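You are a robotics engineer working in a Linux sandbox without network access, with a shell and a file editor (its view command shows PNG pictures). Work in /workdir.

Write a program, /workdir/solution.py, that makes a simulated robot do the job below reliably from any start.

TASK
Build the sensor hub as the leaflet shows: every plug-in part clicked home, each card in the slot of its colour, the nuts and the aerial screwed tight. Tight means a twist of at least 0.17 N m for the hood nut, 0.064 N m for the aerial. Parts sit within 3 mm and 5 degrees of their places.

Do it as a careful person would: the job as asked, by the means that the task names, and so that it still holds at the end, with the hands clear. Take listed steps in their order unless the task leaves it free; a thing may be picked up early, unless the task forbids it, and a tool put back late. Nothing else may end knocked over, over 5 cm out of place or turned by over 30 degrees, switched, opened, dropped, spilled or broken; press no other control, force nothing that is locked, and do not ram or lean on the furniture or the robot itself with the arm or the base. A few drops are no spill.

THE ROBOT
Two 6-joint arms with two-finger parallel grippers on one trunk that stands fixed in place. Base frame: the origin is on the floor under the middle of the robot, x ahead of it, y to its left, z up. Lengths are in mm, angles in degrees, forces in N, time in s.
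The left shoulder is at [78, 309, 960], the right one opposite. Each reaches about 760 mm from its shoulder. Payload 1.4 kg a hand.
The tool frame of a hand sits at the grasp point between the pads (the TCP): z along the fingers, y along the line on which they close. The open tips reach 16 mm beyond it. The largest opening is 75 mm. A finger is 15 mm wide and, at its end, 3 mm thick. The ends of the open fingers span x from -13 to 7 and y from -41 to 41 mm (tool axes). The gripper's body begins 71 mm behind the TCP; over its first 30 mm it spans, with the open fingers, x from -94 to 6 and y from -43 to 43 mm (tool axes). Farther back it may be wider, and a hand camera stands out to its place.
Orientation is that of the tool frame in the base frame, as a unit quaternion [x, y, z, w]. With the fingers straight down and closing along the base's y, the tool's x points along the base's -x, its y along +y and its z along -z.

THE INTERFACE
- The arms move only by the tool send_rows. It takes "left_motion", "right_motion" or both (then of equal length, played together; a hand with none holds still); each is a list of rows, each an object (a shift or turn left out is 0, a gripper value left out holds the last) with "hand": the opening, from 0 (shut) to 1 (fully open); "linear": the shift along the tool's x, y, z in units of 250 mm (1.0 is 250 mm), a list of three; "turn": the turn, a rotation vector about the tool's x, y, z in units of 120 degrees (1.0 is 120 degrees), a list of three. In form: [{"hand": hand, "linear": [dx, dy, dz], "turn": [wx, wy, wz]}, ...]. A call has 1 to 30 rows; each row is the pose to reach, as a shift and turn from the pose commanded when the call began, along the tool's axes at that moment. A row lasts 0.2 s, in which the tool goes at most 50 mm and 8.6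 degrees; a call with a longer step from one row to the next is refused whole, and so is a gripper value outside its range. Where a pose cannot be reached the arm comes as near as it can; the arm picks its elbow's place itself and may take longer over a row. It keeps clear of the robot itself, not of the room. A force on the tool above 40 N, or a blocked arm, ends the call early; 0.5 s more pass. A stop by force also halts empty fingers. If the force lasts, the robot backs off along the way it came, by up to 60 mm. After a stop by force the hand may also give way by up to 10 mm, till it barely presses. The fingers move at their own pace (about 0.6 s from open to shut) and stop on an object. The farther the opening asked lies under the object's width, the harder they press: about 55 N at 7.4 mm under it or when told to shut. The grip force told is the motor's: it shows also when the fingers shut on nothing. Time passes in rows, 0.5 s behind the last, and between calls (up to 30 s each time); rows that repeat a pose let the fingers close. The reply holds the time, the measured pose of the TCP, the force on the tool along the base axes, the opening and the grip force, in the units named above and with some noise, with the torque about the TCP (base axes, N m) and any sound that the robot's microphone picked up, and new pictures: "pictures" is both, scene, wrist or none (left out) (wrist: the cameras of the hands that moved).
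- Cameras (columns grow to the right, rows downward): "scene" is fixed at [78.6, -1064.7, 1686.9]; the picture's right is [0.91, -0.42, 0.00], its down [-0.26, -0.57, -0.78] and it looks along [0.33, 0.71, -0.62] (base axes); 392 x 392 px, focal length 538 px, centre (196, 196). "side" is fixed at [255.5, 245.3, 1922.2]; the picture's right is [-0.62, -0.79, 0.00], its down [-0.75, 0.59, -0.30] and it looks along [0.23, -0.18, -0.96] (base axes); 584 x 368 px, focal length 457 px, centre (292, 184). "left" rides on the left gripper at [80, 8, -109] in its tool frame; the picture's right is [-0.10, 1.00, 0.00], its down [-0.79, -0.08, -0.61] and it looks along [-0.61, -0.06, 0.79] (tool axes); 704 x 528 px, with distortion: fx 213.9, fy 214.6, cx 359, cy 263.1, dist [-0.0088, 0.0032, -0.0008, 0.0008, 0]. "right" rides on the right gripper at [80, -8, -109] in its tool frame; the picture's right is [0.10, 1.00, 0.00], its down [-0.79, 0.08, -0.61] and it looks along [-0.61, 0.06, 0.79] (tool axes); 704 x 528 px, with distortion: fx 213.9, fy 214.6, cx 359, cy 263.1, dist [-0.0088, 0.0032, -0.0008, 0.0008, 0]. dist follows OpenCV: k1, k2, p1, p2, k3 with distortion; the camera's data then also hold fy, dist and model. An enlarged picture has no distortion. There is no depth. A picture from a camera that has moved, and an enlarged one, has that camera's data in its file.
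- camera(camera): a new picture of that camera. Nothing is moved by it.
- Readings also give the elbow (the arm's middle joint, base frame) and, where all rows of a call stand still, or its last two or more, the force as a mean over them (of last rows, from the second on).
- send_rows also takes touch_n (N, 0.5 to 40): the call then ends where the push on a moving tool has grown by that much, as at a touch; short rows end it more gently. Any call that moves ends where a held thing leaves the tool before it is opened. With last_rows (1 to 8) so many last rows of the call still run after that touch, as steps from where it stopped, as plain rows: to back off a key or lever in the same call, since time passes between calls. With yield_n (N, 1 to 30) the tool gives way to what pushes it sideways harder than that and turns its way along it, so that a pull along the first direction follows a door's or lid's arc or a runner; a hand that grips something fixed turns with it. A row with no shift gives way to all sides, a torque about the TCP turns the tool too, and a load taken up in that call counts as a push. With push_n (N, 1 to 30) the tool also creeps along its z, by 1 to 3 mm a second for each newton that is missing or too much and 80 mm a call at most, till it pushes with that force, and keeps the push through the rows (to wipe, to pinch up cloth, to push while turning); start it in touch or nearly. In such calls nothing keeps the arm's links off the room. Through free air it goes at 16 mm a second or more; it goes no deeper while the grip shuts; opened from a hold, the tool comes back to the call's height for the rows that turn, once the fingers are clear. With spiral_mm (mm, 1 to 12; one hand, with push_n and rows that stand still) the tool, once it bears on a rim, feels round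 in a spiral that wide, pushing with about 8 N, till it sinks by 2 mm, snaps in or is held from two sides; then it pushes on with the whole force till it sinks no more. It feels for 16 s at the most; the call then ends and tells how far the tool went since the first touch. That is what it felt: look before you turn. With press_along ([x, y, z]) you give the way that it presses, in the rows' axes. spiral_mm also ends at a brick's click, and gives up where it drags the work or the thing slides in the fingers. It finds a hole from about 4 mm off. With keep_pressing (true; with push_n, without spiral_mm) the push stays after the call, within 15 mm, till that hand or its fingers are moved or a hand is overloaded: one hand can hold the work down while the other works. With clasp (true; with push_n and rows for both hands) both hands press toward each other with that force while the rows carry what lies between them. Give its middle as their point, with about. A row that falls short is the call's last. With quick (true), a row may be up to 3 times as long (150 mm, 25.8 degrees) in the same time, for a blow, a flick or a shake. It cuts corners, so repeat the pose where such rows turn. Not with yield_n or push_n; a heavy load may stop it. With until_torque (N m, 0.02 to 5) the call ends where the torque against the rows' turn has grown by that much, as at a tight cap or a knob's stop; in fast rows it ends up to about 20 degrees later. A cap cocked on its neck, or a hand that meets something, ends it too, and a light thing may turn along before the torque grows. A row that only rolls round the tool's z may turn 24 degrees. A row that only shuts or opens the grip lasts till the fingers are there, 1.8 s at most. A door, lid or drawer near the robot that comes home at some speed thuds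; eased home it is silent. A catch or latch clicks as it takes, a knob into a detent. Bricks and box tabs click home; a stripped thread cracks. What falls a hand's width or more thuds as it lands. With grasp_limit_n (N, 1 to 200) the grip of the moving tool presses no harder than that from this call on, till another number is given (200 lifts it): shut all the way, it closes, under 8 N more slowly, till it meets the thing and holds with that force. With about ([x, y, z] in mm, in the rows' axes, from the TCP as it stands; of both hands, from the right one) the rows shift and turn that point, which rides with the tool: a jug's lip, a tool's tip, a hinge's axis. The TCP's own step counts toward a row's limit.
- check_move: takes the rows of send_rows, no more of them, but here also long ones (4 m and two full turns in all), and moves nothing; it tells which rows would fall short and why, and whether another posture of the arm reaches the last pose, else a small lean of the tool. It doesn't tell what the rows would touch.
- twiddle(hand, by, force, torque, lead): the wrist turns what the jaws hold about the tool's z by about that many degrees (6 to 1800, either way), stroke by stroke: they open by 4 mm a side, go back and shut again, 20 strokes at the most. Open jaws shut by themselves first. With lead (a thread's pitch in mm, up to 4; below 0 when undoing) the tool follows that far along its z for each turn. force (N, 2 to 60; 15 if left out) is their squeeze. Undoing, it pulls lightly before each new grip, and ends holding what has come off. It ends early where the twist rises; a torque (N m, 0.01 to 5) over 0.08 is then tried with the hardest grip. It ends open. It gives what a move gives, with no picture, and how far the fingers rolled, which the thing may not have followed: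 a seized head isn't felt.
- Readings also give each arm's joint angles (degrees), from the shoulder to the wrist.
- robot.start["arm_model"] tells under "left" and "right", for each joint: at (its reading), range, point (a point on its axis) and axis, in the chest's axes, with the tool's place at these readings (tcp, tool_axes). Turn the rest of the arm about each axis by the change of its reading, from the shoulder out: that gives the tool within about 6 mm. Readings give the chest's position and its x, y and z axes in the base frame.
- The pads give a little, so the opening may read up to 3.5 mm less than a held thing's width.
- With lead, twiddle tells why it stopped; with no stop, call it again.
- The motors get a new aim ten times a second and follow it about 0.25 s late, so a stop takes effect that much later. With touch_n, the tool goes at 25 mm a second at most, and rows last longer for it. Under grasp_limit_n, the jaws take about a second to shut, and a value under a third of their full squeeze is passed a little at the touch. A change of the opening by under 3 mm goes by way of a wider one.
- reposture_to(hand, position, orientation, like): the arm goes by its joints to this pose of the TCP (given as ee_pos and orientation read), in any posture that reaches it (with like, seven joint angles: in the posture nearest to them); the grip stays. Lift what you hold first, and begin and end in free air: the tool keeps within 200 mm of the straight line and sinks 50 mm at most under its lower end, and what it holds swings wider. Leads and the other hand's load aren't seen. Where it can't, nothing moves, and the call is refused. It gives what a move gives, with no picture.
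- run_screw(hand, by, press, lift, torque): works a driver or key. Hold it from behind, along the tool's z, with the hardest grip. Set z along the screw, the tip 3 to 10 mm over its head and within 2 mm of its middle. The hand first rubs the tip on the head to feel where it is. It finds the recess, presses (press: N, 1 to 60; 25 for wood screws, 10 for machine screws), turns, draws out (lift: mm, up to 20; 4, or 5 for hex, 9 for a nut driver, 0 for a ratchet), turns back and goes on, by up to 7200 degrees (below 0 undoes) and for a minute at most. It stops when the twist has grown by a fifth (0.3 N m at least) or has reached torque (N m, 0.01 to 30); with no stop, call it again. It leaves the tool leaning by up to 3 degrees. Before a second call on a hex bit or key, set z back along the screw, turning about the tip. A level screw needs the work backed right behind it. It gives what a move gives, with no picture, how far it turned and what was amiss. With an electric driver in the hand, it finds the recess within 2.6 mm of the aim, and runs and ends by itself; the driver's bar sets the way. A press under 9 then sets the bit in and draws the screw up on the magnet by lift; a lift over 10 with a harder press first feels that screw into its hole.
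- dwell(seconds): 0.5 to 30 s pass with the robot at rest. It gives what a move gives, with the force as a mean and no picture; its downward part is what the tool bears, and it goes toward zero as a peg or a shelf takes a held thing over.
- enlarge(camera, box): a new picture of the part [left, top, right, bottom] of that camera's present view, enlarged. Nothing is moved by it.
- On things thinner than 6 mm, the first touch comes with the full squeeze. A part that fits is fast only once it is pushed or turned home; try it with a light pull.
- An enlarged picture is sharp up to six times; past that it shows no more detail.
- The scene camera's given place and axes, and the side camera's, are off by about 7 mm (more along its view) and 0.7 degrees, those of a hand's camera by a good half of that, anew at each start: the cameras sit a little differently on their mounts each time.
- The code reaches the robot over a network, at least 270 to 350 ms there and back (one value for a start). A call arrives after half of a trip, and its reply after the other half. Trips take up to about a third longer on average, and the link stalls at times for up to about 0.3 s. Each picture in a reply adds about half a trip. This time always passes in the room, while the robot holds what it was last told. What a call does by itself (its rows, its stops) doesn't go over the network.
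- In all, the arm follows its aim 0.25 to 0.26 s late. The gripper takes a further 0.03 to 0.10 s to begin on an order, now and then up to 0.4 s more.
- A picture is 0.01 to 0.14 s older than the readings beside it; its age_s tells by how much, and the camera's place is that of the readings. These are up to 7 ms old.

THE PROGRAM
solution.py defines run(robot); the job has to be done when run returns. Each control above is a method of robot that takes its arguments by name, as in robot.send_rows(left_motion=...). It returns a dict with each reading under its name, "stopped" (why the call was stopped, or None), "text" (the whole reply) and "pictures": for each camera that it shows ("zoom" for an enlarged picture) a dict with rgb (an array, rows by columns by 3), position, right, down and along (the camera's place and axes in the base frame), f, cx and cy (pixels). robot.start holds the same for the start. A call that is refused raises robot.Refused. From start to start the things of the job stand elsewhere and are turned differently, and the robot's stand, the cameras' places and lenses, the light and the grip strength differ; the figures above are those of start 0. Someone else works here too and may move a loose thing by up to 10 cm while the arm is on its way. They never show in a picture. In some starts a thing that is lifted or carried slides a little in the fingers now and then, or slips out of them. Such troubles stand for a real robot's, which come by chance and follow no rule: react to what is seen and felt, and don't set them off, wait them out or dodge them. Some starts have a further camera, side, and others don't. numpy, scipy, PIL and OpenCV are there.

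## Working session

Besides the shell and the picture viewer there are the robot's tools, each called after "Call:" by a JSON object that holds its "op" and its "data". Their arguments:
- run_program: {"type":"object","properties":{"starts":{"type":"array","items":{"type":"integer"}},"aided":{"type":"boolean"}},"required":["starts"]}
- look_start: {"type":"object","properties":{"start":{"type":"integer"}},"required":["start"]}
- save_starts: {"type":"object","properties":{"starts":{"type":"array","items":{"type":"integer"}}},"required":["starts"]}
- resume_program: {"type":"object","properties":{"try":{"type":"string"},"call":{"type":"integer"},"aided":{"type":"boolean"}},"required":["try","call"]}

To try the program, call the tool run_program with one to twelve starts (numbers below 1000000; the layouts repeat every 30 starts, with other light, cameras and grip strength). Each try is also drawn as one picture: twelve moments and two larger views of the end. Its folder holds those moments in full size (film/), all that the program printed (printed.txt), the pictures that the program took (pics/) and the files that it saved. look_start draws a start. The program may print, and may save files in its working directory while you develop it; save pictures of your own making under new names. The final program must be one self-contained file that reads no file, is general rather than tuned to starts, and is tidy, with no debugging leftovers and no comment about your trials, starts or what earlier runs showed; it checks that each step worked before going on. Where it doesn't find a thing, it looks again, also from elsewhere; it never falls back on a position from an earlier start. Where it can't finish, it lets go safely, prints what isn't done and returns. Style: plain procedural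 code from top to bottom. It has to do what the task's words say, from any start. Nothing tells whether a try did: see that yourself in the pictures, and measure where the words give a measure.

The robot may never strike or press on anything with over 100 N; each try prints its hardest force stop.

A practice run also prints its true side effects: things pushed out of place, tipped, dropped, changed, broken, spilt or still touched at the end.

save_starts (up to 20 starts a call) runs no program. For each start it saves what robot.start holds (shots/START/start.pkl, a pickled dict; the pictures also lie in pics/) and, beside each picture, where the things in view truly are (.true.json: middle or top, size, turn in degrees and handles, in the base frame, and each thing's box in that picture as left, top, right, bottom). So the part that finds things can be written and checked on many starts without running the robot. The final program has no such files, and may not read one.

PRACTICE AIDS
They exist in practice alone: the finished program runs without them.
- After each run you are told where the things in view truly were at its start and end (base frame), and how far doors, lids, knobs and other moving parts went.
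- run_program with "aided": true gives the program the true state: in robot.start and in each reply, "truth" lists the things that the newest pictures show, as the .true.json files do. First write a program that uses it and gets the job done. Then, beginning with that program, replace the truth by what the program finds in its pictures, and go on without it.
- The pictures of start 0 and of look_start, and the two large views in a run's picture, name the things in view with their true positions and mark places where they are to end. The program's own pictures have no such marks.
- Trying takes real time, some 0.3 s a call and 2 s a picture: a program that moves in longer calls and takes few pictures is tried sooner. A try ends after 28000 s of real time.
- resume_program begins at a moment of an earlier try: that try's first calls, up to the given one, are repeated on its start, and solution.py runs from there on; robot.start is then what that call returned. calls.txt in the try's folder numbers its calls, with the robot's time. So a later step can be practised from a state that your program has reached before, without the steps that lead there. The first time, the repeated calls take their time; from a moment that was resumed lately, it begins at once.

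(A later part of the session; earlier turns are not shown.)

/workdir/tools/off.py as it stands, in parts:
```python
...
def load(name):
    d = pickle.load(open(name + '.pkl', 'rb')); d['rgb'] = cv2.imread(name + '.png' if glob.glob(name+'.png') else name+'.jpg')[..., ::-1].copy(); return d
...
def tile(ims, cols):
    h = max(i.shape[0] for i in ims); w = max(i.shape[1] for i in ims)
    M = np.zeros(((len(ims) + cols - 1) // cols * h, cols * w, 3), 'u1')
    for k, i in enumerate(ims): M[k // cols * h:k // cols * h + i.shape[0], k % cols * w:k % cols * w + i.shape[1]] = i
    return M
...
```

```bash
cd /workdir && cat dev/dbg.py dev/t1.py dev/t3.py m.sh tools/off.py tools/ov.py
```

```text
# ---------------------------------------------------------------- DEV
import pickle, time, os, traceback, json
np.set_printoptions(precision=2, suppress=True, linewidth=220)
DBG = {'n': 0, 'pic': 0, 'log': None, 'calls': []}
def log(*a):
    if DBG['log'] is None: DBG['log'] = open('log.txt', 'w')
    print(f"[{DBG['n']}]", *a, file=DBG['log'], flush=True)
def extra(r):
    return ' | '.join(l for l in r['text'].split('\n') if not l.startswith(('left', 'right', 'time', 'chest')) and 'of its own' not in l)
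_call = call
def call(name, **kw):
    try: r = _call(name, **kw)
    except Exception as e:
        DBG['n'] += 1; log('REFUSED', name, str(e)[:200]); raise
    DBG['n'] += 1; DBG['r'] = r if 'left_ee_pos' in r else DBG.get('r')
    DBG['calls'].append((name, {k: v for k, v in kw.items() if not k.endswith('motion')}, {k: v for k, v in r.items() if k not in ('pictures', 'text')}, {h: dict(q=ARMS[h]['q'], aim=ARMS[h].get('aim')) for h in HANDS}))
    if extra(r) or r.get('stopped'): log('   >', name, r.get('stopped'), extra(r))
    return r
_enlarged = enlarged
def enlarged(hand, corners):
    p = _enlarged(hand, corners); p['n'] = DBG['n']
    cv2.imwrite(f"p{p['n']:04d}.jpg", p['rgb'][..., ::-1], [cv2.IMWRITE_JPEG_QUALITY, 96, cv2.IMWRITE_JPEG_SAMPLING_FACTOR, cv2.IMWRITE_JPEG_SAMPLING_FACTOR_444])
    pickle.dump({**{k: v for k, v in p.items() if k != 'rgb'}, 'fits': []}, open(f"p{p['n']:04d}.pkl", 'wb'))
    return p
_fit = fit
def fit(picture, shape, guess, spread, others=(), search=12):
    r = _fit(picture, shape, guess, spread, others, search); DBG['fit'] = (guess, spread, others, search, r); return r
_fit.last = None
_correct = correct
def correct(rates, residual, noise, gate=60):
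    DBG['chi'] = residual @ np.linalg.inv(rates @ WORLD['spread'] @ rates.T + noise) @ residual
    return _correct(rates, residual, noise, gate)
def kind_of(shape): return next((k for k, s in SHAPES.items() if s is shape), None)
_measure = measure
def measure(picture, shape, function, slots, others, *a, **k):
    DBG['chi'] = -1; t = time.process_time(); ok = _measure(picture, shape, function, slots, others, *a, **k)
    guess, spread, others, search, (pose, share, found, noise) = DBG['fit']
    log(f"   see p{picture.get('n')} {picture['hand'][0]} {kind_of(shape)} {'ok' if ok else 'NO'} sh {share:.2f} chi {DBG['chi']:.0f} srch {search:.0f} d", twist(inv(guess) @ pose).round(1), 'sd', np.sqrt(np.diag(noise)).round(1), f'{time.process_time() - t:.1f}s')
    name = f"p{picture.get('n', 0):04d}.pkl"
    if os.path.exists(name):
        d = pickle.load(open(name, 'rb')); d['fits'].append(dict(kind=kind_of(shape), guess=guess, spread=spread, search=search, pose=pose, share=share, ok=ok, others=[(kind_of(s), T, len(s)) for s, T in others])); pickle.dump(d, open(name, 'wb'))
    return ok
def checkpoint(name):
    pickle.dump(({k: v for k, v in WORLD.items() if k != 'robot'}, ARMS, THINGS, DBG['n']), open(f'ck_{name}.pkl', 'wb')); log('CHECKPOINT', name, DBG['n'])
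def restore(robot, path):
    w, a, t, DBG['n'] = pickle.load(open(path, 'rb')); WORLD.update(w, robot=robot); ARMS.update(a); THINGS[:] = t
KINDS = {'hub chassis': 'chassis', 'main board': 'board', 'hub hood': 'hood', 'relay': 'relay', 'fuse carrier': 'fuse', 'flex connector': 'flex', 'terminal plug': 'terminal'}
def from_truth(robot):
    for t in robot.start['truth']:
        k = KINDS.get(t['name'])
        if k:
            c = (CORNERS[k].min(0) + CORNERS[k].max(0)) / 2
            T = upright(*t['centre'], t['yaw']) @ shift(*-c)
            if k != 'board': T[2, 3] = TABLE
            add_thing(k, T, (1, 1, .3, .1, .1, 1) if k != 'board' else (1, 1, 1, 1 + t['tilt'], 1 + t['tilt'], 1))
def force(hand):
    r = DBG['r']; return np.array(r.get(hand + '_mean force', r[hand + '_contact_force']))
def run(robot):
    try: main(robot)
    except Exception: log(traceback.format_exc()); print(traceback.format_exc()[-600:])
    finally: pickle.dump(DBG['calls'], open('calls.pkl', 'wb')); checkpoint('end')
def feasible(hand, pose, margin=3):
    return min(leeway(joints_for(hand, pose)), leeway(joints_for(hand, shift(0, 0, 30) @ pose))) > margin
def best_grasp(thing, goals, hands=HANDS, cloud=None):
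    cloud = obstacles(thing); opts = []
    for hand in hands:
        for g in grasps_for(thing['kind']):
            for goal in goals:
                a, b = pose_of(thing) @ g['pose'], goal @ g['pose']
                if feasible(hand, a) and feasible(hand, b): opts.append((g['cost'], hand, g, goal))
    for c, hand, g, goal in sorted(opts, key=lambda o: o[0]):
        if clearance(gripper(g['width'] + 10), pose_of(thing) @ g['pose'], cloud) > 1.5 and clearance(gripper(g['width'] + 3), goal @ g['pose'], cloud) > .8: return hand, g, goal
def report(hand, thing, goal, txt):
    log(txt, 'off', twist(inv(goal) @ pose_of(thing)), 'F', force(hand), 'lag', ARMS[hand]['aim'] - ARMS[hand]['q'], 'w', ARMS[hand]['width'])
def pick(hand, thing, g):
    at = lambda h: shift(0, 0, h) @ pose_of(thing) @ g['pose']
    travel(hand, at(60), min(75, g['width'] + 14)); observe(hand, thing)
    settle(hand, at(22), 2, 2); observe(hand, thing)
    log('settle', settle(hand, at(0), 1), twist(inv(at(0)) @ tool_pose(hand)))
    grip(hand, 0); log('width', ARMS[hand]['width'], 'of', g['width'])
    set_pose(thing, pose_of(thing), (1, 1, 1, 1.5, 1.5, 1.5), hand); ARMS[hand]['held'] = thing
    slide(hand, shift(0, 0, 45) @ tool_pose(hand)); observe(hand, thing)
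    log('in hand vs plan', twist(g['pose'] @ own_pose(thing)))
def release(hand, thing, opening):
    set_pose(thing, pose_of(thing), (1, 1, 1, 1, 1, 1)); ARMS[hand]['held'] = None; grip(hand, opening); ARMS[hand]['sag'] = np.zeros(6)
def calibrate():
    for hand in HANDS: sync(hand)
    for hand, s in SIDE.items():
        grip(hand, 30); find_fingers(hand)
        for x, y, z, yaw, tilt in [(400, 250, 960, -15, 10), (380, 80, 930, 20, 0), (420, 300, 900, -50, 25)]:
            travel(hand, shift(x, y * s, z) @ pointing(yaw * s, tilt))
            observe(hand, things_of('chassis')[0]); observe(hand, things_of('board' if s > 0 else 'hood')[0])
        grip(hand, 75); find_fingers(hand)
        log(hand, WORLD['state'][SLOTS[hand]])
def main(robot):
    begin(robot); from_truth(robot); calibrate(); checkpoint('cal')
    board, chassis = things_of('board')[0], things_of('chassis')[0]
    goal = lambda h=0: pose_of(chassis) @ shift(0, 0, PLATE + 10.6 + h)
    hand, g, _ = best_grasp(board, [goal()]); log(hand, g['width'], g['cost']); eye = OTHER[hand]
    pick(hand, board, g); checkpoint('held')
    tool = lambda h: goal(h) @ inv(own_pose(board))
    travel(hand, tool(90)); log(settle(hand, tool(85), 2), ARMS[hand]['sag'])
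    travel(eye, viewpoint(eye, apply(goal(), vec(60 * SIDE[hand], 0, 10)), 260, 55), alone=False)
    def look():
        loosen(board, (.1, .1, .1, .2, .2, .2))
        for h in (hand, eye):
            p = snap(h, apply(pose_of(chassis), CORNERS['chassis']), 10); register(p, board); register(p, chassis)
    for h in (45, 13, 12):
        look(); report(hand, board, goal(), 'seen')
        log('settle', settle(hand, tool(h), .6 if h < 20 else 1.5)); report(hand, board, goal(), f'at {h}')
    checkpoint('over')
    bear(hand, tool(0), goal()[:3, 3], 3); report(hand, board, goal(), 'borne'); look(); report(hand, board, goal(), 'seen')
    wiggle(hand, [ARMS[hand]['q'] + ARMS[hand]['sag'] * .3], 1)
    release(hand, board, g['width'] + 14)
    slide(hand, shift(0, 0, 60) @ tool_pose(hand)); look(); report(hand, board, goal(), 'free')
    checkpoint('board')
#!/bin/bash
cd /workdir; cat src/[a-y]_*.py dev/dbg.py "$@" > solution.py; python3 -m py_compile solution.py; date
import numpy as np, cv2, pickle, sys, json, glob
from scipy.spatial.transform import Rotation as Rot
np.set_printoptions(precision=2, suppress=True, linewidth=200)
def load(name):
    d = pickle.load(open(name + '.pkl', 'rb')); d['rgb'] = cv2.imread(name + '.png' if glob.glob(name+'.png') else name+'.jpg')[..., ::-1].copy(); return d
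def Kof(d): return np.array([[d['f'], 0, d['cx']], [0, d.get('fy', d['f']), d['cy']], [0, 0, 1.]])
def pnp(d, P, U):
    ok, r, t = cv2.solvePnP(np.array(P, float), np.array(U, float), Kof(d), None, flags=cv2.SOLVEPNP_SQPNP)
    r, t = cv2.solvePnPRefineLM(np.array(P, float), np.array(U, float), Kof(d), None, r, t)
    R = cv2.Rodrigues(r)[0]; t = t.ravel()
    q = (np.array(P) @ R.T + t) @ Kof(d).T
    print('pnp res', np.abs(q[:, :2] / q[:, 2:] - U).max())
    return R, t
def rect(d, R, t, xr, yr, s, z=0, grid=10, gain=1.0):
    X, Y = np.meshgrid(np.arange(xr[0], xr[1], 1 / s), np.arange(yr[1], yr[0], -1 / s))
    q = (np.stack([X, Y, 0 * X + z], -1) @ R.T + t) @ Kof(d).T
    im = cv2.remap(d['rgb'], (q[..., 0] / q[..., 2]).astype('f4'), (q[..., 1] / q[..., 2]).astype('f4'), cv2.INTER_CUBIC)
    im = (255 * (im / 255.) ** (1 / gain)).astype('u1')
    if grid:
        for x in range(int(np.ceil(xr[0] / grid)) * grid, int(xr[1]), grid):
            cv2.putText(im, str(x), (int((x - xr[0]) * s) - 8, 10), 0, 0.35, (255, 0, 255), 1)
            for y in range(int(np.ceil(yr[0] / grid)) * grid, int(yr[1]), grid):
                cv2.drawMarker(im, (int(round((x - xr[0]) * s)), int(round((yr[1] - y) * s))), (255, 0, 255), cv2.MARKER_CROSS, 5)
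        for y in range(int(np.ceil(yr[0] / grid)) * grid, int(yr[1]), grid):
            cv2.putText(im, str(y), (0, int((yr[1] - y) * s) + 4), 0, 0.35, (255, 0, 255), 1)
    return im
def out(name, im): cv2.imwrite('/workdir/v/' + name + '.png', np.ascontiguousarray(im[..., ::-1]))
def tile(ims, cols):
    h = max(i.shape[0] for i in ims); w = max(i.shape[1] for i in ims)
    M = np.zeros(((len(ims) + cols - 1) // cols * h, cols * w, 3), 'u1')
    for k, i in enumerate(ims): M[k // cols * h:k // cols * h + i.shape[0], k % cols * w:k % cols * w + i.shape[1]] = i
    return M
def src(*names):
    return '\n'.join(open('/workdir/' + n).read() for n in names)
def overlay(G, d, shape, pose, others=(), gain=1.4, k=1):
    im = (255 * (d['rgb'] / 255.) ** (1 / gain)).astype('u1')
    im = cv2.resize(im, None, fx=k, fy=k, interpolation=cv2.INTER_CUBIC) if k != 1 else im.copy()
    p, n, c = G['outline'](d, shape, pose, others, 4)
    for u in G['project'](d, G['apply'](pose, p)) * k:
        cv2.circle(im, (int(u[0]), int(u[1])), 0 if k == 1 else 1, (255, 0, 255), -1)
    return im
def campose(d):
    T = np.eye(4); M = np.stack([d['right'], d['down'], d['along']], 1); T[:3, :3] = Rot.from_matrix(M).as_matrix(); T[:3, 3] = d['position']; return T
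def calibrate(G, make, P, views, free, rounds=3, slack=(20, 20, 20, 5, 5, 5), others=None, hold=None):
    """views: list of [pic, pose]; refines P[free]"""
    for it in range(rounds):
        m = make(P); data = []
        for i, v in enumerate(views):
            v[1], sh, _, _ = G['fit'](v[0], m, v[1], np.diag(np.square(hold or slack)), v[2] if len(v) > 2 else (), 12 if it == 0 else 6)
            data.append(G['fit'].last)
            if it == rounds - 1: print('share %.2f' % sh, end=' ')
        def pts(m, idt):
            ident, off = idt
            return np.array([m[int(i)]['points'][int(a)] * (1 - u) + m[int(i)]['points'][int(b)] * u for i, a, b, u in ident]) + off
        def res(m, poses): return [((G['project'](v[0], G['apply'](T, pts(m, dd[4]))) - dd[2]) * dd[1]).sum(1) for v, T, dd in zip(views, poses, data)]
        poses = [v[1] for v in views]; r0 = np.concatenate(res(m, poses)); w = np.concatenate([dd[3] for dd in data])
        J = [(np.concatenate(res(make({**P, k: P[k] + .01}), poses)) - r0) / .01 for k in free]
        base = [pts(m, dd[4]) for dd in data]; ofs = np.cumsum([0] + [len(b) for b in base])
        for i, (v, dd) in enumerate(zip(views, data)):
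            for e in np.eye(6):
                col = np.zeros(len(r0)); col[ofs[i]:ofs[i + 1]] = (((G['project'](v[0], G['apply'](v[1] @ G['from_twist'](.01 * e), base[i])) - dd[2]) * dd[1]).sum(1) - r0[ofs[i]:ofs[i + 1]]) / .01; J.append(col)
        J = np.array(J).T; pri = np.r_[np.ones(len(free)) * .5, np.tile(1 / np.square(hold or slack), len(views))]
        H = (J.T * w) @ J + np.diag(pri); x = -np.linalg.solve(H, (J.T * w) @ r0)
        for k, dx in zip(free, x): P[k] += dx
        for i, v in enumerate(views): v[1] = v[1] @ G['from_twist'](x[len(free) + 6 * i:][:6])
    sd = np.sqrt(np.diag(np.linalg.inv(H)))
    print(); print(', '.join(f'{k}={P[k]:.2f}' + ('?' if s > .25 else '') for k, s in zip(free, sd)))

def logged(G, run, kind, least=.6):
    """views [picture, pose, others] of the logged fits of a kind"""
    V = []
    for folder in sorted(glob.glob(f'/workdir/runs/{run}*')):
      for n in sorted(glob.glob(folder + '/p[0-9]*.pkl')):
        for f in pickle.load(open(n, 'rb'))['fits']:
            if f['kind'] == kind and f['share'] > least:
                d = load(n[:-4]); d['name'] = n[14:-4]
                V.append([d, f['pose'], [(G['SHAPES'][a] if a else G['finger_shape'](d['width']), T) for a, T, l in f['others'] if a or l == 9]])
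    return V
HEAD = src('src/a_geo.py', 'src/b_arm.py', 'src/c_models.py', 'src/d_vision.py')
# ov.py run out cols scale n...  : overlays of the logged fits
import sys; sys.path.insert(0,'/workdir/tools'); from off import *
exec(src('src/a_geo.py','src/b_arm.py','src/c_models.py','src/d_vision.py')); G=globals()
run,name,cols,k=sys.argv[1],sys.argv[2],int(sys.argv[3]),float(sys.argv[4]); ims=[]
run=glob.glob(f'/workdir/runs/{run}*')[0]
for n in sys.argv[5:]:
    raw=n.endswith('r'); n=int(n.rstrip('r')); d=load(f'{run}/p{n:04d}'); im=(255*(d['rgb']/255.)**(1/1.3)).astype('u1')
    im=cv2.resize(im,None,fx=k,fy=k,interpolation=cv2.INTER_AREA if k<1 else cv2.INTER_CUBIC)
    for f in [] if raw else d['fits']:
        sh=SHAPES[f['kind']] if f['kind'] else finger_shape(d['width'])
        oth=[(SHAPES[a] if a else finger_shape(d['width']),T) for a,T,l in f['others'] if a or l==9]
        p,_,_=outline(d,sh,f['pose'],oth,5/k)
        for u in project(d,apply(f['pose'],p))*k: im[min(int(u[1]),im.shape[0]-1),min(int(u[0]),im.shape[1]-1)]=(255,0,255) if f['ok'] else (0,255,255)
    cv2.putText(im,str(n),(3,14),0,.5,(255,255,0),1); ims.append(im)
out(name,tile(ims,cols))
```

```bash
cd /workdir && export OMP_NUM_THREADS=1 OPENBLAS_NUM_THREADS=1 && tail -40 runs/016_start16/log.txt && ls runs/016_start16 && python3 tools/ov.py 016 a 2 1 58 59 60 61 64 65 2>&1 | tail -3; ls runs/016_start16/p*.jpg | tail -12
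```

```text
[39] width 39.6 of 39
[41]    see p41 l board ok sh 0.73 chi 1 srch 15 d [-0.2  0.9  0.6 -0.1 -0.1 -0. ] sd [0.  0.1 0.2 0.2 0.1 0.1] 0.6s
[41] in hand vs plan [-0.7  -0.14 -0.89 -0.11 -0.14  0.11]
[41] CHECKPOINT held 41
[44] True [-0.14 -0.77 -0.43  0.28  0.27 -0.13]
[46]    see p46 l board ok sh 0.74 chi 0 srch 12 d [-0.1  0.1  0.2 -0.  -0.   0. ] sd [0.  0.1 0.1 0.2 0.1 0.1] 0.5s
[46]    see p46 l chassis NO sh 0.00 chi -1 srch 18 d [-0.  0.  0. -0.  0. -0.] sd [100. 100. 100. 100. 100. 100.] 0.0s
[47]    see p47 r board ok sh 0.64 chi 5 srch 34 d [-3.2  3.   5.6  0.3  0.8 -0.4] sd [0.4 0.8 0.2 0.1 0.1 0.2] 0.3s
[47]    see p47 r chassis ok sh 0.72 chi 16 srch 21 d [-1.2  1.9  4.8  0.5  0.1 -0.4] sd [0.2 0.3 0.2 0.1 0.1 0.1] 0.2s
[47] seen off [ 1.01 -1.01 81.19 -0.53  0.27  0.14] F [-1.3  0.2 -2. ] lag [-0.05 -0.75 -0.37  0.33  0.27 -0.14] w 39.6
[49] settle True
[49] at 45 off [-0.45  0.21 42.99 -0.15  0.07  0.39] F [-1.6  1.3 -1.4] lag [ 0.07 -0.57 -0.43  0.47  0.36 -0.16] w 39.6
[50]    see p50 l board ok sh 0.78 chi 0 srch 10 d [-0.2  0.   0.5  0.  -0.   0. ] sd [0.  0.1 0.2 0.2 0.1 0.1] 0.5s
[50]    see p50 l chassis NO sh 0.00 chi -1 srch 14 d [ 0.  0.  0. -0. -0. -0.] sd [100. 100. 100. 100. 100. 100.] 0.1s
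[51]    see p51 r board ok sh 0.65 chi 1 srch 18 d [-0.   0.8 -0.4  0.1  0.1 -0.2] sd [0.3 0.5 0.2 0.1 0.1 0.1] 0.7s
[51]    see p51 r chassis ok sh 0.78 chi 1 srch 15 d [ 0.7 -0.9  0.6  0.1  0.   0. ] sd [0.2 0.3 0.2 0.1 0.1 0.1] 0.3s
[51] seen off [-0.24  0.75 42.6  -0.13  0.15  0.28] F [-1.6  1.3 -1.4] lag [ 0.07 -0.57 -0.43  0.47  0.36 -0.16] w 39.6
[52] settle True
[52] at 13 off [-0.48  0.13 13.89  0.05 -0.15  0.17] F [ 1.6 -0.4 -2.4] lag [ 0.12 -0.14 -0.82  0.63  0.41 -0.09] w 39.6
[53]    see p53 l board ok sh 0.82 chi 1 srch 9 d [-0.2  0.1  0.1  0.2  0.   0. ] sd [0.  0.1 0.2 0.2 0.1 0.1] 0.5s
[53]    see p53 l chassis NO sh 0.00 chi -1 srch 13 d [ 1.5 -2.6 -0.5 -0.1 -0.1 -0.5] sd [94.5 47.1 87.1 93.4 59.9 33.2] 0.2s
[54]    see p54 r board ok sh 0.68 chi 3 srch 16 d [ 0.1 -0.4 -0.5 -0.3  0.1 -0.1] sd [0.3 0.5 0.2 0.1 0.1 0.1] 0.6s
[54]    see p54 r chassis ok sh 0.79 chi 3 srch 14 d [ 0.7 -0.8  0.2  0.  -0.1 -0.1] sd [0.2 0.3 0.2 0.1 0.1 0.1] 0.2s
[54] seen off [-0.51  0.   13.4  -0.08 -0.07  0.12] F [ 1.6 -0.4 -2.4] lag [ 0.12 -0.14 -0.82  0.63  0.41 -0.09] w 39.6
[57] settle True
[57] at 12 off [ 0.42  0.09 12.06 -0.01  0.04 -0.13] F [ 3.  -2.  -2.3] lag [-0.2  -0.71 -0.3   0.21  0.29  0.11] w 39.5
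[57] CHECKPOINT over 57
[58] borne off [-0.6  -0.26  5.21 -0.1  -0.01  0.08] F [ 1.5 -2.1  4. ] lag [-0.09  0.76  0.35 -0.85 -0.08  0.07] w 39.5
[59]    see p59 l board NO sh 0.80 chi 153 srch 9 d [ 0.4  0.1 -4.8 -0.  -0.5 -0. ] sd [0.1 0.1 0.2 0.2 0.1 0.1] 0.4s
[59]    see p59 l chassis ok sh 0.92 chi 39 srch 13 d [ 2.1 -1.  -2.6 -0.2 -1.1  0.6] sd [2.2 0.3 0.6 0.9 0.8 0.1] 0.2s
[60]    see p60 r board NO sh 0.68 chi 245 srch 13 d [ 1.1 -0.4 -4.5  0.  -0.2 -0. ] sd [0.3 0.5 0.2 0.1 0.1 0.1] 0.6s
[60]    see p60 r chassis ok sh 0.74 chi 4 srch 12 d [ 0.5 -0.2 -0.   0.  -0.  -0.1] sd [0.2 0.3 0.2 0.1 0.1 0.1] 0.3s
[60] seen off [-1.5   0.31  4.99 -0.11  0.13 -0.05] F [ 1.5 -2.1  4. ] lag [-0.09  0.76  0.35 -0.85 -0.08  0.07] w 39.5
[64]    see p64 l board ok sh 0.80 chi 12 srch 15 d [-0.3 -1.3 -5.2 -0.6 -0.   0. ] sd [0.1 0.1 0.2 0.3 0.2 0.1] 0.4s
[64]    see p64 l chassis ok sh 0.86 chi 8 srch 10 d [ 0.9 -0.4 -2.  -0.5 -0.5  0.1] sd [0.8 0.1 0.2 0.2 0.4 0.1] 0.1s
[65]    see p65 r board ok sh 0.71 chi 45 srch 13 d [ 2.6  0.4 -3.9 -0.3 -0.3  0.2] sd [0.3 0.5 0.2 0.1 0.1 0.1] 0.5s
[65]    see p65 r chassis ok sh 0.77 chi 5 srch 12 d [ 0.7 -0.4  0.1  0.  -0.  -0.1] sd [0.2 0.3 0.2 0.1 0.1 0.1] 0.1s
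[65] free off [-1.61 -0.01  1.61 -0.41  0.18 -0.06] F [-0.4 -0.5 -1.1] lag [-0.03 -1.81  0.43  0.13 -0.01  0.03] w 53.5
[65] CHECKPOINT board 65
[65] CHECKPOINT end 65
calls.pkl
calls.txt
ck_board.pkl
ck_cal.pkl
ck_end.pkl
ck_held.pkl
ck_over.pkl
film
film.png
log.txt
p0004.jpg
p0004.pkl
p0007.jpg
p0007.pkl
p0008.jpg
p0008.pkl
p0010.jpg
p0010.pkl
p0011.jpg
p0011.pkl
p0013.jpg
p0013.pkl
p0014.jpg
p0014.pkl
p0016.jpg
p0016.pkl
p0018.jpg
p0018.pkl
p0021.jpg
p0021.pkl
p0022.jpg
p0022.pkl
p0024.jpg
p0024.pkl
p0025.jpg
p0025.pkl
p0027.jpg
p0027.pkl
p0028.jpg
p0028.pkl
p0030.jpg
p0030.pkl
p0034.jpg
p0034.pkl
p0036.jpg
p0036.pkl
p0041.jpg
p0041.pkl
p0046.jpg
p0046.pkl
p0047.jpg
p0047.pkl
p0050.jpg
p0050.pkl
p0051.jpg
p0051.pkl
p0053.jpg
p0053.pkl
p0054.jpg
p0054.pkl
p0059.jpg
p0059.pkl
p0060.jpg
p0060.pkl
p0064.jpg
p0064.pkl
p0065.jpg
p0065.pkl
pics
printed.txt
solution.py
    d = pickle.load(open(name + '.pkl', 'rb')); d['rgb'] = cv2.imread(name + '.png' if glob.glob(name+'.png') else name+'.jpg')[..., ::-1].copy(); return d
                    ~~~~^^^^^^^^^^^^^^^^^^^^^
FileNotFoundError: [Errno 2] No such file or directory: '/workdir/runs/016_start16/p0058.pkl'
runs/016_start16/p0036.jpg
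runs/016_start16/p0041.jpg
runs/016_start16/p0046.jpg
runs/016_start16/p0047.jpg
runs/016_start16/p0050.jpg
runs/016_start16/p0051.jpg
runs/016_start16/p0053.jpg
runs/016_start16/p0054.jpg
runs/016_start16/p0059.jpg
runs/016_start16/p0060.jpg
runs/016_start16/p0064.jpg
runs/016_start16/p0065.jpg
```

View /workdir/start0/pics/000_side.png

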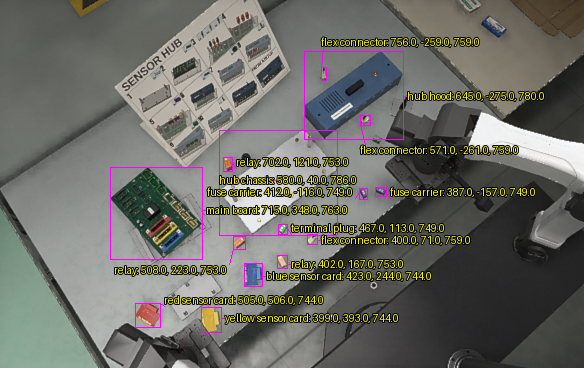

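```bash
cd /workdir && export OMP_NUM_THREADS=1 OPENBLAS_NUM_THREADS=1 && python3 tools/ov.py 016 a 2 1 54r 60r 64r 65r; python3 - <<'E'
import pickle
c=pickle.load(open('/workdir/runs/016_start16/calls.pkl','rb'))
for i in (53,59,63,64):
    print(i+1,c[i][0],[t for t in c[i][2].get('truth',[]) if t['name'] in('main board','hub chassis')])
E
cat runs/016_start16/printed.txt
```

```text
54 enlarge [{'name': 'hub chassis', 'centre': [462.0, 80.0, 786.0], 'size': [290.0, 150.0, 93.0], 'yaw': -80.0, 'tilt': 0, 'foot_top_z': [740.0, 833.0]}, {'name': 'main board', 'centre': [462.0, 81.0, 793.0], 'size': [230.0, 130.0, 26.0], 'yaw': -80.0, 'tilt': 0, 'foot_top_z': [779.0, 806.0]}]
60 enlarge [{'name': 'hub chassis', 'centre': [462.0, 80.0, 786.0], 'size': [290.0, 150.0, 93.0], 'yaw': -80.0, 'tilt': 0, 'foot_top_z': [740.0, 833.0]}, {'name': 'main board', 'centre': [462.0, 81.0, 780.0], 'size': [230.0, 130.0, 26.0], 'yaw': -80.0, 'tilt': 1, 'foot_top_z': [766.0, 793.0]}]
64 enlarge [{'name': 'hub chassis', 'centre': [462.0, 80.0, 786.0], 'size': [290.0, 150.0, 93.0], 'yaw': -80.0, 'tilt': 0, 'foot_top_z': [740.0, 833.0]}, {'name': 'main board', 'centre': [462.0, 81.0, 779.0], 'size': [230.0, 130.0, 26.0], 'yaw': -80.0, 'tilt': 0, 'foot_top_z': [766.0, 792.0]}]
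65 enlarge [{'name': 'hub chassis', 'centre': [462.0, 80.0, 786.0], 'size': [290.0, 150.0, 93.0], 'yaw': -80.0, 'tilt': 0, 'foot_top_z': [740.0, 833.0]}, {'name': 'main board', 'centre': [462.0, 81.0, 779.0], 'size': [230.0, 130.0, 26.0], 'yaw': -80.0, 'tilt': 0, 'foot_top_z': [766.0, 792.0]}]
```

View /workdir/v/a.png

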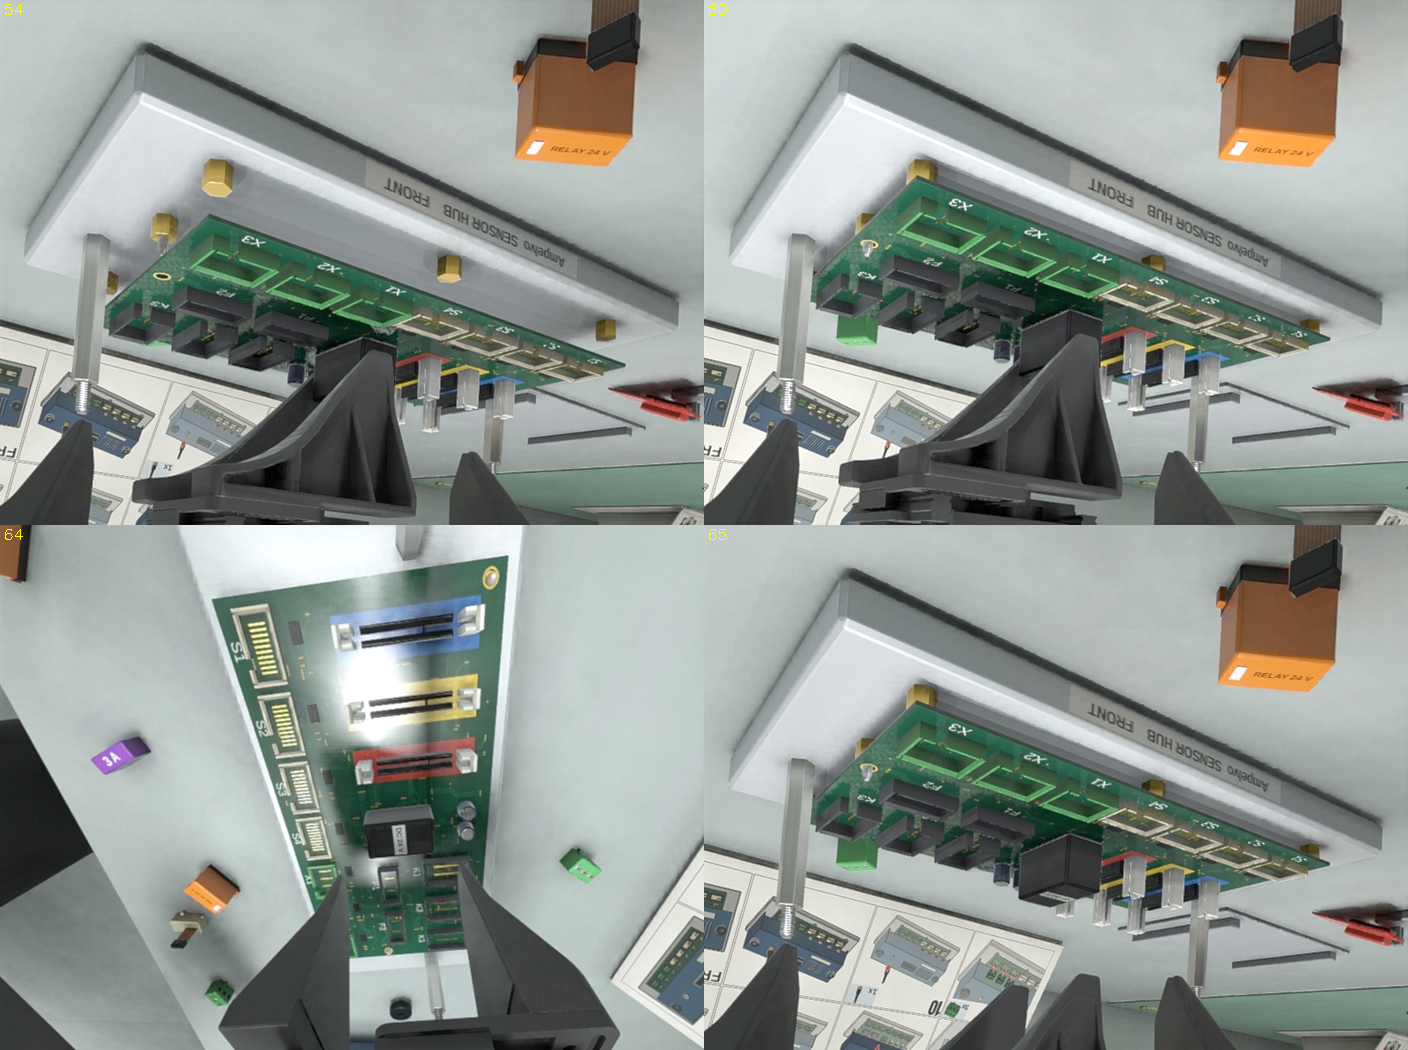

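```bash
cd /workdir && python3 - <<'E'
import sys; sys.path.insert(0,'tools'); from off import *
a=load('runs/016_start16/p0054'); b=load('runs/016_start16/p0060')
def c(d): return cv2.resize((255*(d['rgb'][270:520,230:470]/255.)**.55).astype('u1'),None,fx=2.6,fy=2.6,interpolation=cv2.INTER_CUBIC)
out('a',tile([c(a),c(b)],2))
for d in (a,b): print(d['f'],d['cx'],d['cy'],d['position'])
E
```

```text
702.3 273.0 529.8 [ 227.5 -164.9  894.2]
701.6 274.2 529.0 [ 227.1 -165.1  894.1]
```

View /workdir/v/a.png

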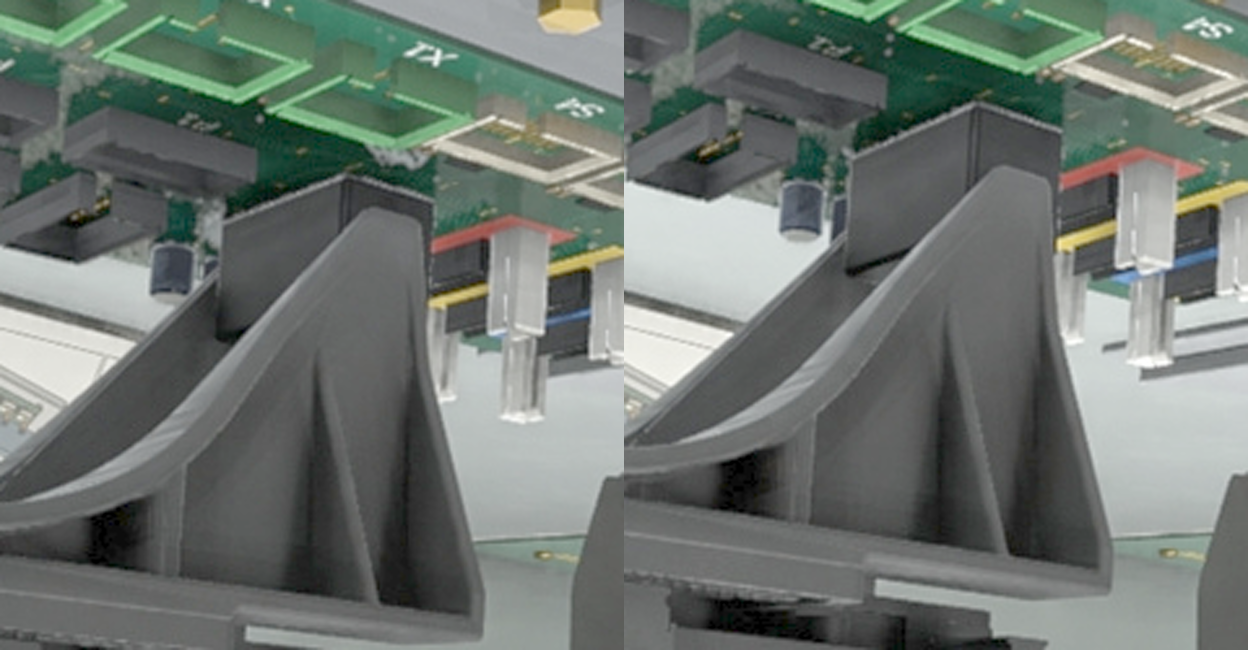

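```bash
cd /workdir && export OMP_NUM_THREADS=1 OPENBLAS_NUM_THREADS=1 && head -24 runs/016_start16/log.txt; python3 tools/ov.py 016 a 2 1 47 54; ls ana; cat ana/m1.py | head -60
```

```text
[4]    see p4 l None ok sh 0.85 chi 4 srch 86 d [ 1.4  3.  -0.3  0.5 -0.  -0.2] sd [0.1 0.  0.2 0.  0.1 0.1] 0.1s
[7]    see p7 l chassis ok sh 0.93 chi 3 srch 166 d [ 2.4  9.1  0.2 -0.7 -1.3  3. ] sd [0.2 0.1 0.3 0.1 0.1 0. ] 0.3s
[8]    see p8 l board ok sh 0.91 chi 2 srch 53 d [ 0.  -0.9 -3.  -0.2  0.   0.4] sd [0.1 0.2 0.3 0.1 0.1 0.1] 0.5s
[10]    see p10 l chassis ok sh 0.90 chi 3 srch 29 d [-1.3 -2.6  1.8 -0.1  0.5 -0.2] sd [0.1 0.1 0.2 0.1 0.1 0.1] 0.2s
[11]    see p11 l board ok sh 0.83 chi 1 srch 23 d [-0.5  1.3 -2.1 -0.  -0.1 -0. ] sd [0.5 0.4 0.5 0.1 0.1 0.1] 0.5s
[13]    see p13 l chassis ok sh 0.88 chi 3 srch 24 d [ 1.2 -0.4  2.3  0.2 -0.4  0.2] sd [0.3 0.1 0.2 0.1 0.1 0. ] 0.2s
[14]    see p14 l board ok sh 0.84 chi 1 srch 21 d [-0.6  0.3 -0.8 -0.1  0.   0. ] sd [0.  0.2 0.2 0.1 0.1 0.1] 0.4s
[16]    see p16 l None ok sh 0.77 chi 5 srch 18 d [-0.1  0.1 -0.5  0.1 -0.2  0. ] sd [0.1 0.1 0.1 0.1 0.1 0.2] 0.1s
[16] left [-1.69 -2.82 -4.28  0.16 -0.12 -0.18  0.02 -0.21 -0.32  0.24  0.82 -3.06  0.62 -0.91 -0.42  0.03  0.22  0.29  0.04  0.18  0.14 -1.62 -3.58  0.19  0.22  0.2   0.49]
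[18]    see p18 r None ok sh 0.92 chi 6 srch 86 d [ 4.6  0.3 -3.1  0.2  0.6 -0.4] sd [0.1 0.  0.2 0.  0.1 0.1] 0.2s
[21]    see p21 r chassis ok sh 0.88 chi 3 srch 197 d [-8.2  6.6  9.8  3.1  0.5  1.8] sd [0.3 0.2 0.3 0.1 0.1 0. ] 0.4s
[22]    see p22 r hood ok sh 0.93 chi 9 srch 25 d [ 1.1  1.  -4.6 -0.1  0.  -0.4] sd [0.2 0.3 0.3 0.3 0.1 0. ] 0.2s
[24]    see p24 r chassis ok sh 0.88 chi 1 srch 27 d [-0.5 -1.5  0.7 -0.1 -0.1  0. ] sd [0.1 0.1 0.3 0.1 0.1 0.1] 0.3s
[25]    see p25 r hood ok sh 0.92 chi 8 srch 18 d [-1.2 -0.7 -3.8 -0.4 -0.1 -0.2] sd [0.2 0.3 0.3 0.3 0.1 0.1] 0.2s
[27]    see p27 r chassis ok sh 0.79 chi 3 srch 33 d [-0.9  0.4  4.7  0.1  0.5 -0.2] sd [0.6 0.2 0.3 0.1 0.  0. ] 0.2s
[28]    see p28 r hood ok sh 0.92 chi 12 srch 18 d [-1.2  0.3 -2.7  0.2  0.2 -0.1] sd [0.1 0.1 0.1 0.1 0.1 0. ] 0.3s
[30]    see p30 r None ok sh 0.76 chi 9 srch 18 d [-0.3  0.1 -0.2 -0.1 -0.4  0. ] sd [0.1 0.1 0.1 0.1 0.1 0.2] 0.1s
[30] right [ 8.1   3.   -3.27  0.15  0.12 -0.13 -0.01 -0.14 -0.06  3.03  1.27  1.16 -1.38 -0.83  0.45 -0.17 -0.04  0.3   0.04  0.25 -0.2  -3.78 -0.15  3.54 -0.29 -0.12  0.3 ]
[30] CHECKPOINT cal 30
[30] left 39 0.0
[34]    see p34 l board ok sh 0.73 chi 4 srch 24 d [ 0.1 -1.9  1.2 -0.1  0.4 -0.3] sd [0.1 0.1 0.2 0.3 0.1 0.1] 0.6s
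[36]    see p36 l board ok sh 0.78 chi 2 srch 15 d [-0.6  0.7  1.2  0.1  0.1  0. ] sd [0.  0.1 0.1 0.2 0.1 0.1] 0.6s
[38] settle True [ 0.05 -0.87  1.03  0.34  0.07  0.03]
[39] width 39.6 of 39
cal1.py
cal16.pkl
cal2.py
cal3.py
cal4.pkl
cal4.py
cal7.pkl
cal8.pkl
fr.py
fr2.py
m1.py
parts1.pkl
parts1.py
parts2.py
reach.py
import sys; sys.path.insert(0,'/workdir/tools'); from off import *
exec(HEAD); G=globals()
def ch(P):
    globals().update(P)
    feet = [(x, y) for x in (-sx, 0, sx) for y in (-sy, sy)] + [(sx, py)]
    return ([box((-145, 145), (-75, 75), (0, PLATE-1), 'table'),box(span(0,290), span(0,wy), (PLATE - 1, PLATE), 'metal', .5)]
            + [rod(x, y, (PLATE, PLATE + sh), sd, 'gold', 6, phase=0.5) for x, y in feet]
            + [rod(x, y, (PLATE + sh, PLATE + pinh), pind, 'post', 8) for x, y in ((-sx,sy),(sx,py))]
            + [rod(x, poy, (PLATE, PLATE + poh), pod, 'post', 6, phase=0.5) for x in (-pox,pox)]
            + [rod(x, poy, (PLATE + poh, PLATE + sth), std, 'post', 8) for x in (-pox,pox)])
P=dict(wy=150,sx=109,sy=58,py=-12,sh=8,sd=8.7,pinh=14,pind=4,pox=125,poy=24,pod=11.3,poh=63,sth=79,std=6)
V=logged(G,'012','chassis',.7)
for st in (4,7,16):
    res=pickle.load(open(f'ana/cal{st}.pkl','rb'))
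    for (h,i),v in list(res.items())[::3]:
        if v['share']>.7:
            d=load(f'runs/006_start{st}/cal_{h}{i:02d}'); V.append([d,v['pose']@shift(0,0,-PLATE),[(finger_shape(75),inv(mount(h)))]])
print(len(V)); old=[v[1].copy() for v in V]
calibrate(G,ch,P,V,list(P),rounds=3)
print([round(100*(v[1][2,3]/o[2,3]-1),1) for v,o in zip(V,old)])
def hd(P):
    globals().update(P)
    return [box((-138, 138), (-38, y1), (0, hh-.1), 'hood',r), box((-138, 138), (y0, y1-.1), (fg, hh), 'hood',r),
             box(span(0, hal), span(0, haw), (hh, hh+hah), 'black', 1.5), rod(jx, 0, (hh, hh+jh), jd, 'gold', 6, phase=0.5), rod(jx,0,(hh+jh,hh+js),jsd,'gold'),
             box(span(lx, ll), span(ly, lw), (hh, hh+.05), 'white')]+ [rod(x, 0, (hh, hh+.05), hod, 'black') for x in (-hx,hx)]
r=1
PH=dict(y0=-47,y1=47,hh=65.5,fg=7.5,hal=53,haw=15.5,hah=15.5,jx=75,jh=3,jd=12,js=12,jsd=6,lx=-70,ll=66.5,ly=-30,lw=15,hod=7,hx=125)
V=logged(G,'012','hood',.7)
for i in range(5):
    try: d=load(f'runs/004_start1/hood{i}')
    except Exception: continue
    T,sh_,_,_=fit(d,SHAPES['hood'],inv(campose(d))@upright(509,-136,740,-176),np.diag([400,400,400,16,16,16.]),(),80); print(sh_)
    if sh_>.6: V.append([d,T])
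calibrate(G,hd,PH,V,list(PH),rounds=4)
out('a',tile([overlay(G,v[0],hd(PH),v[1],v[2] if len(v)>2 else ()) for v in V[:4]],2))
```

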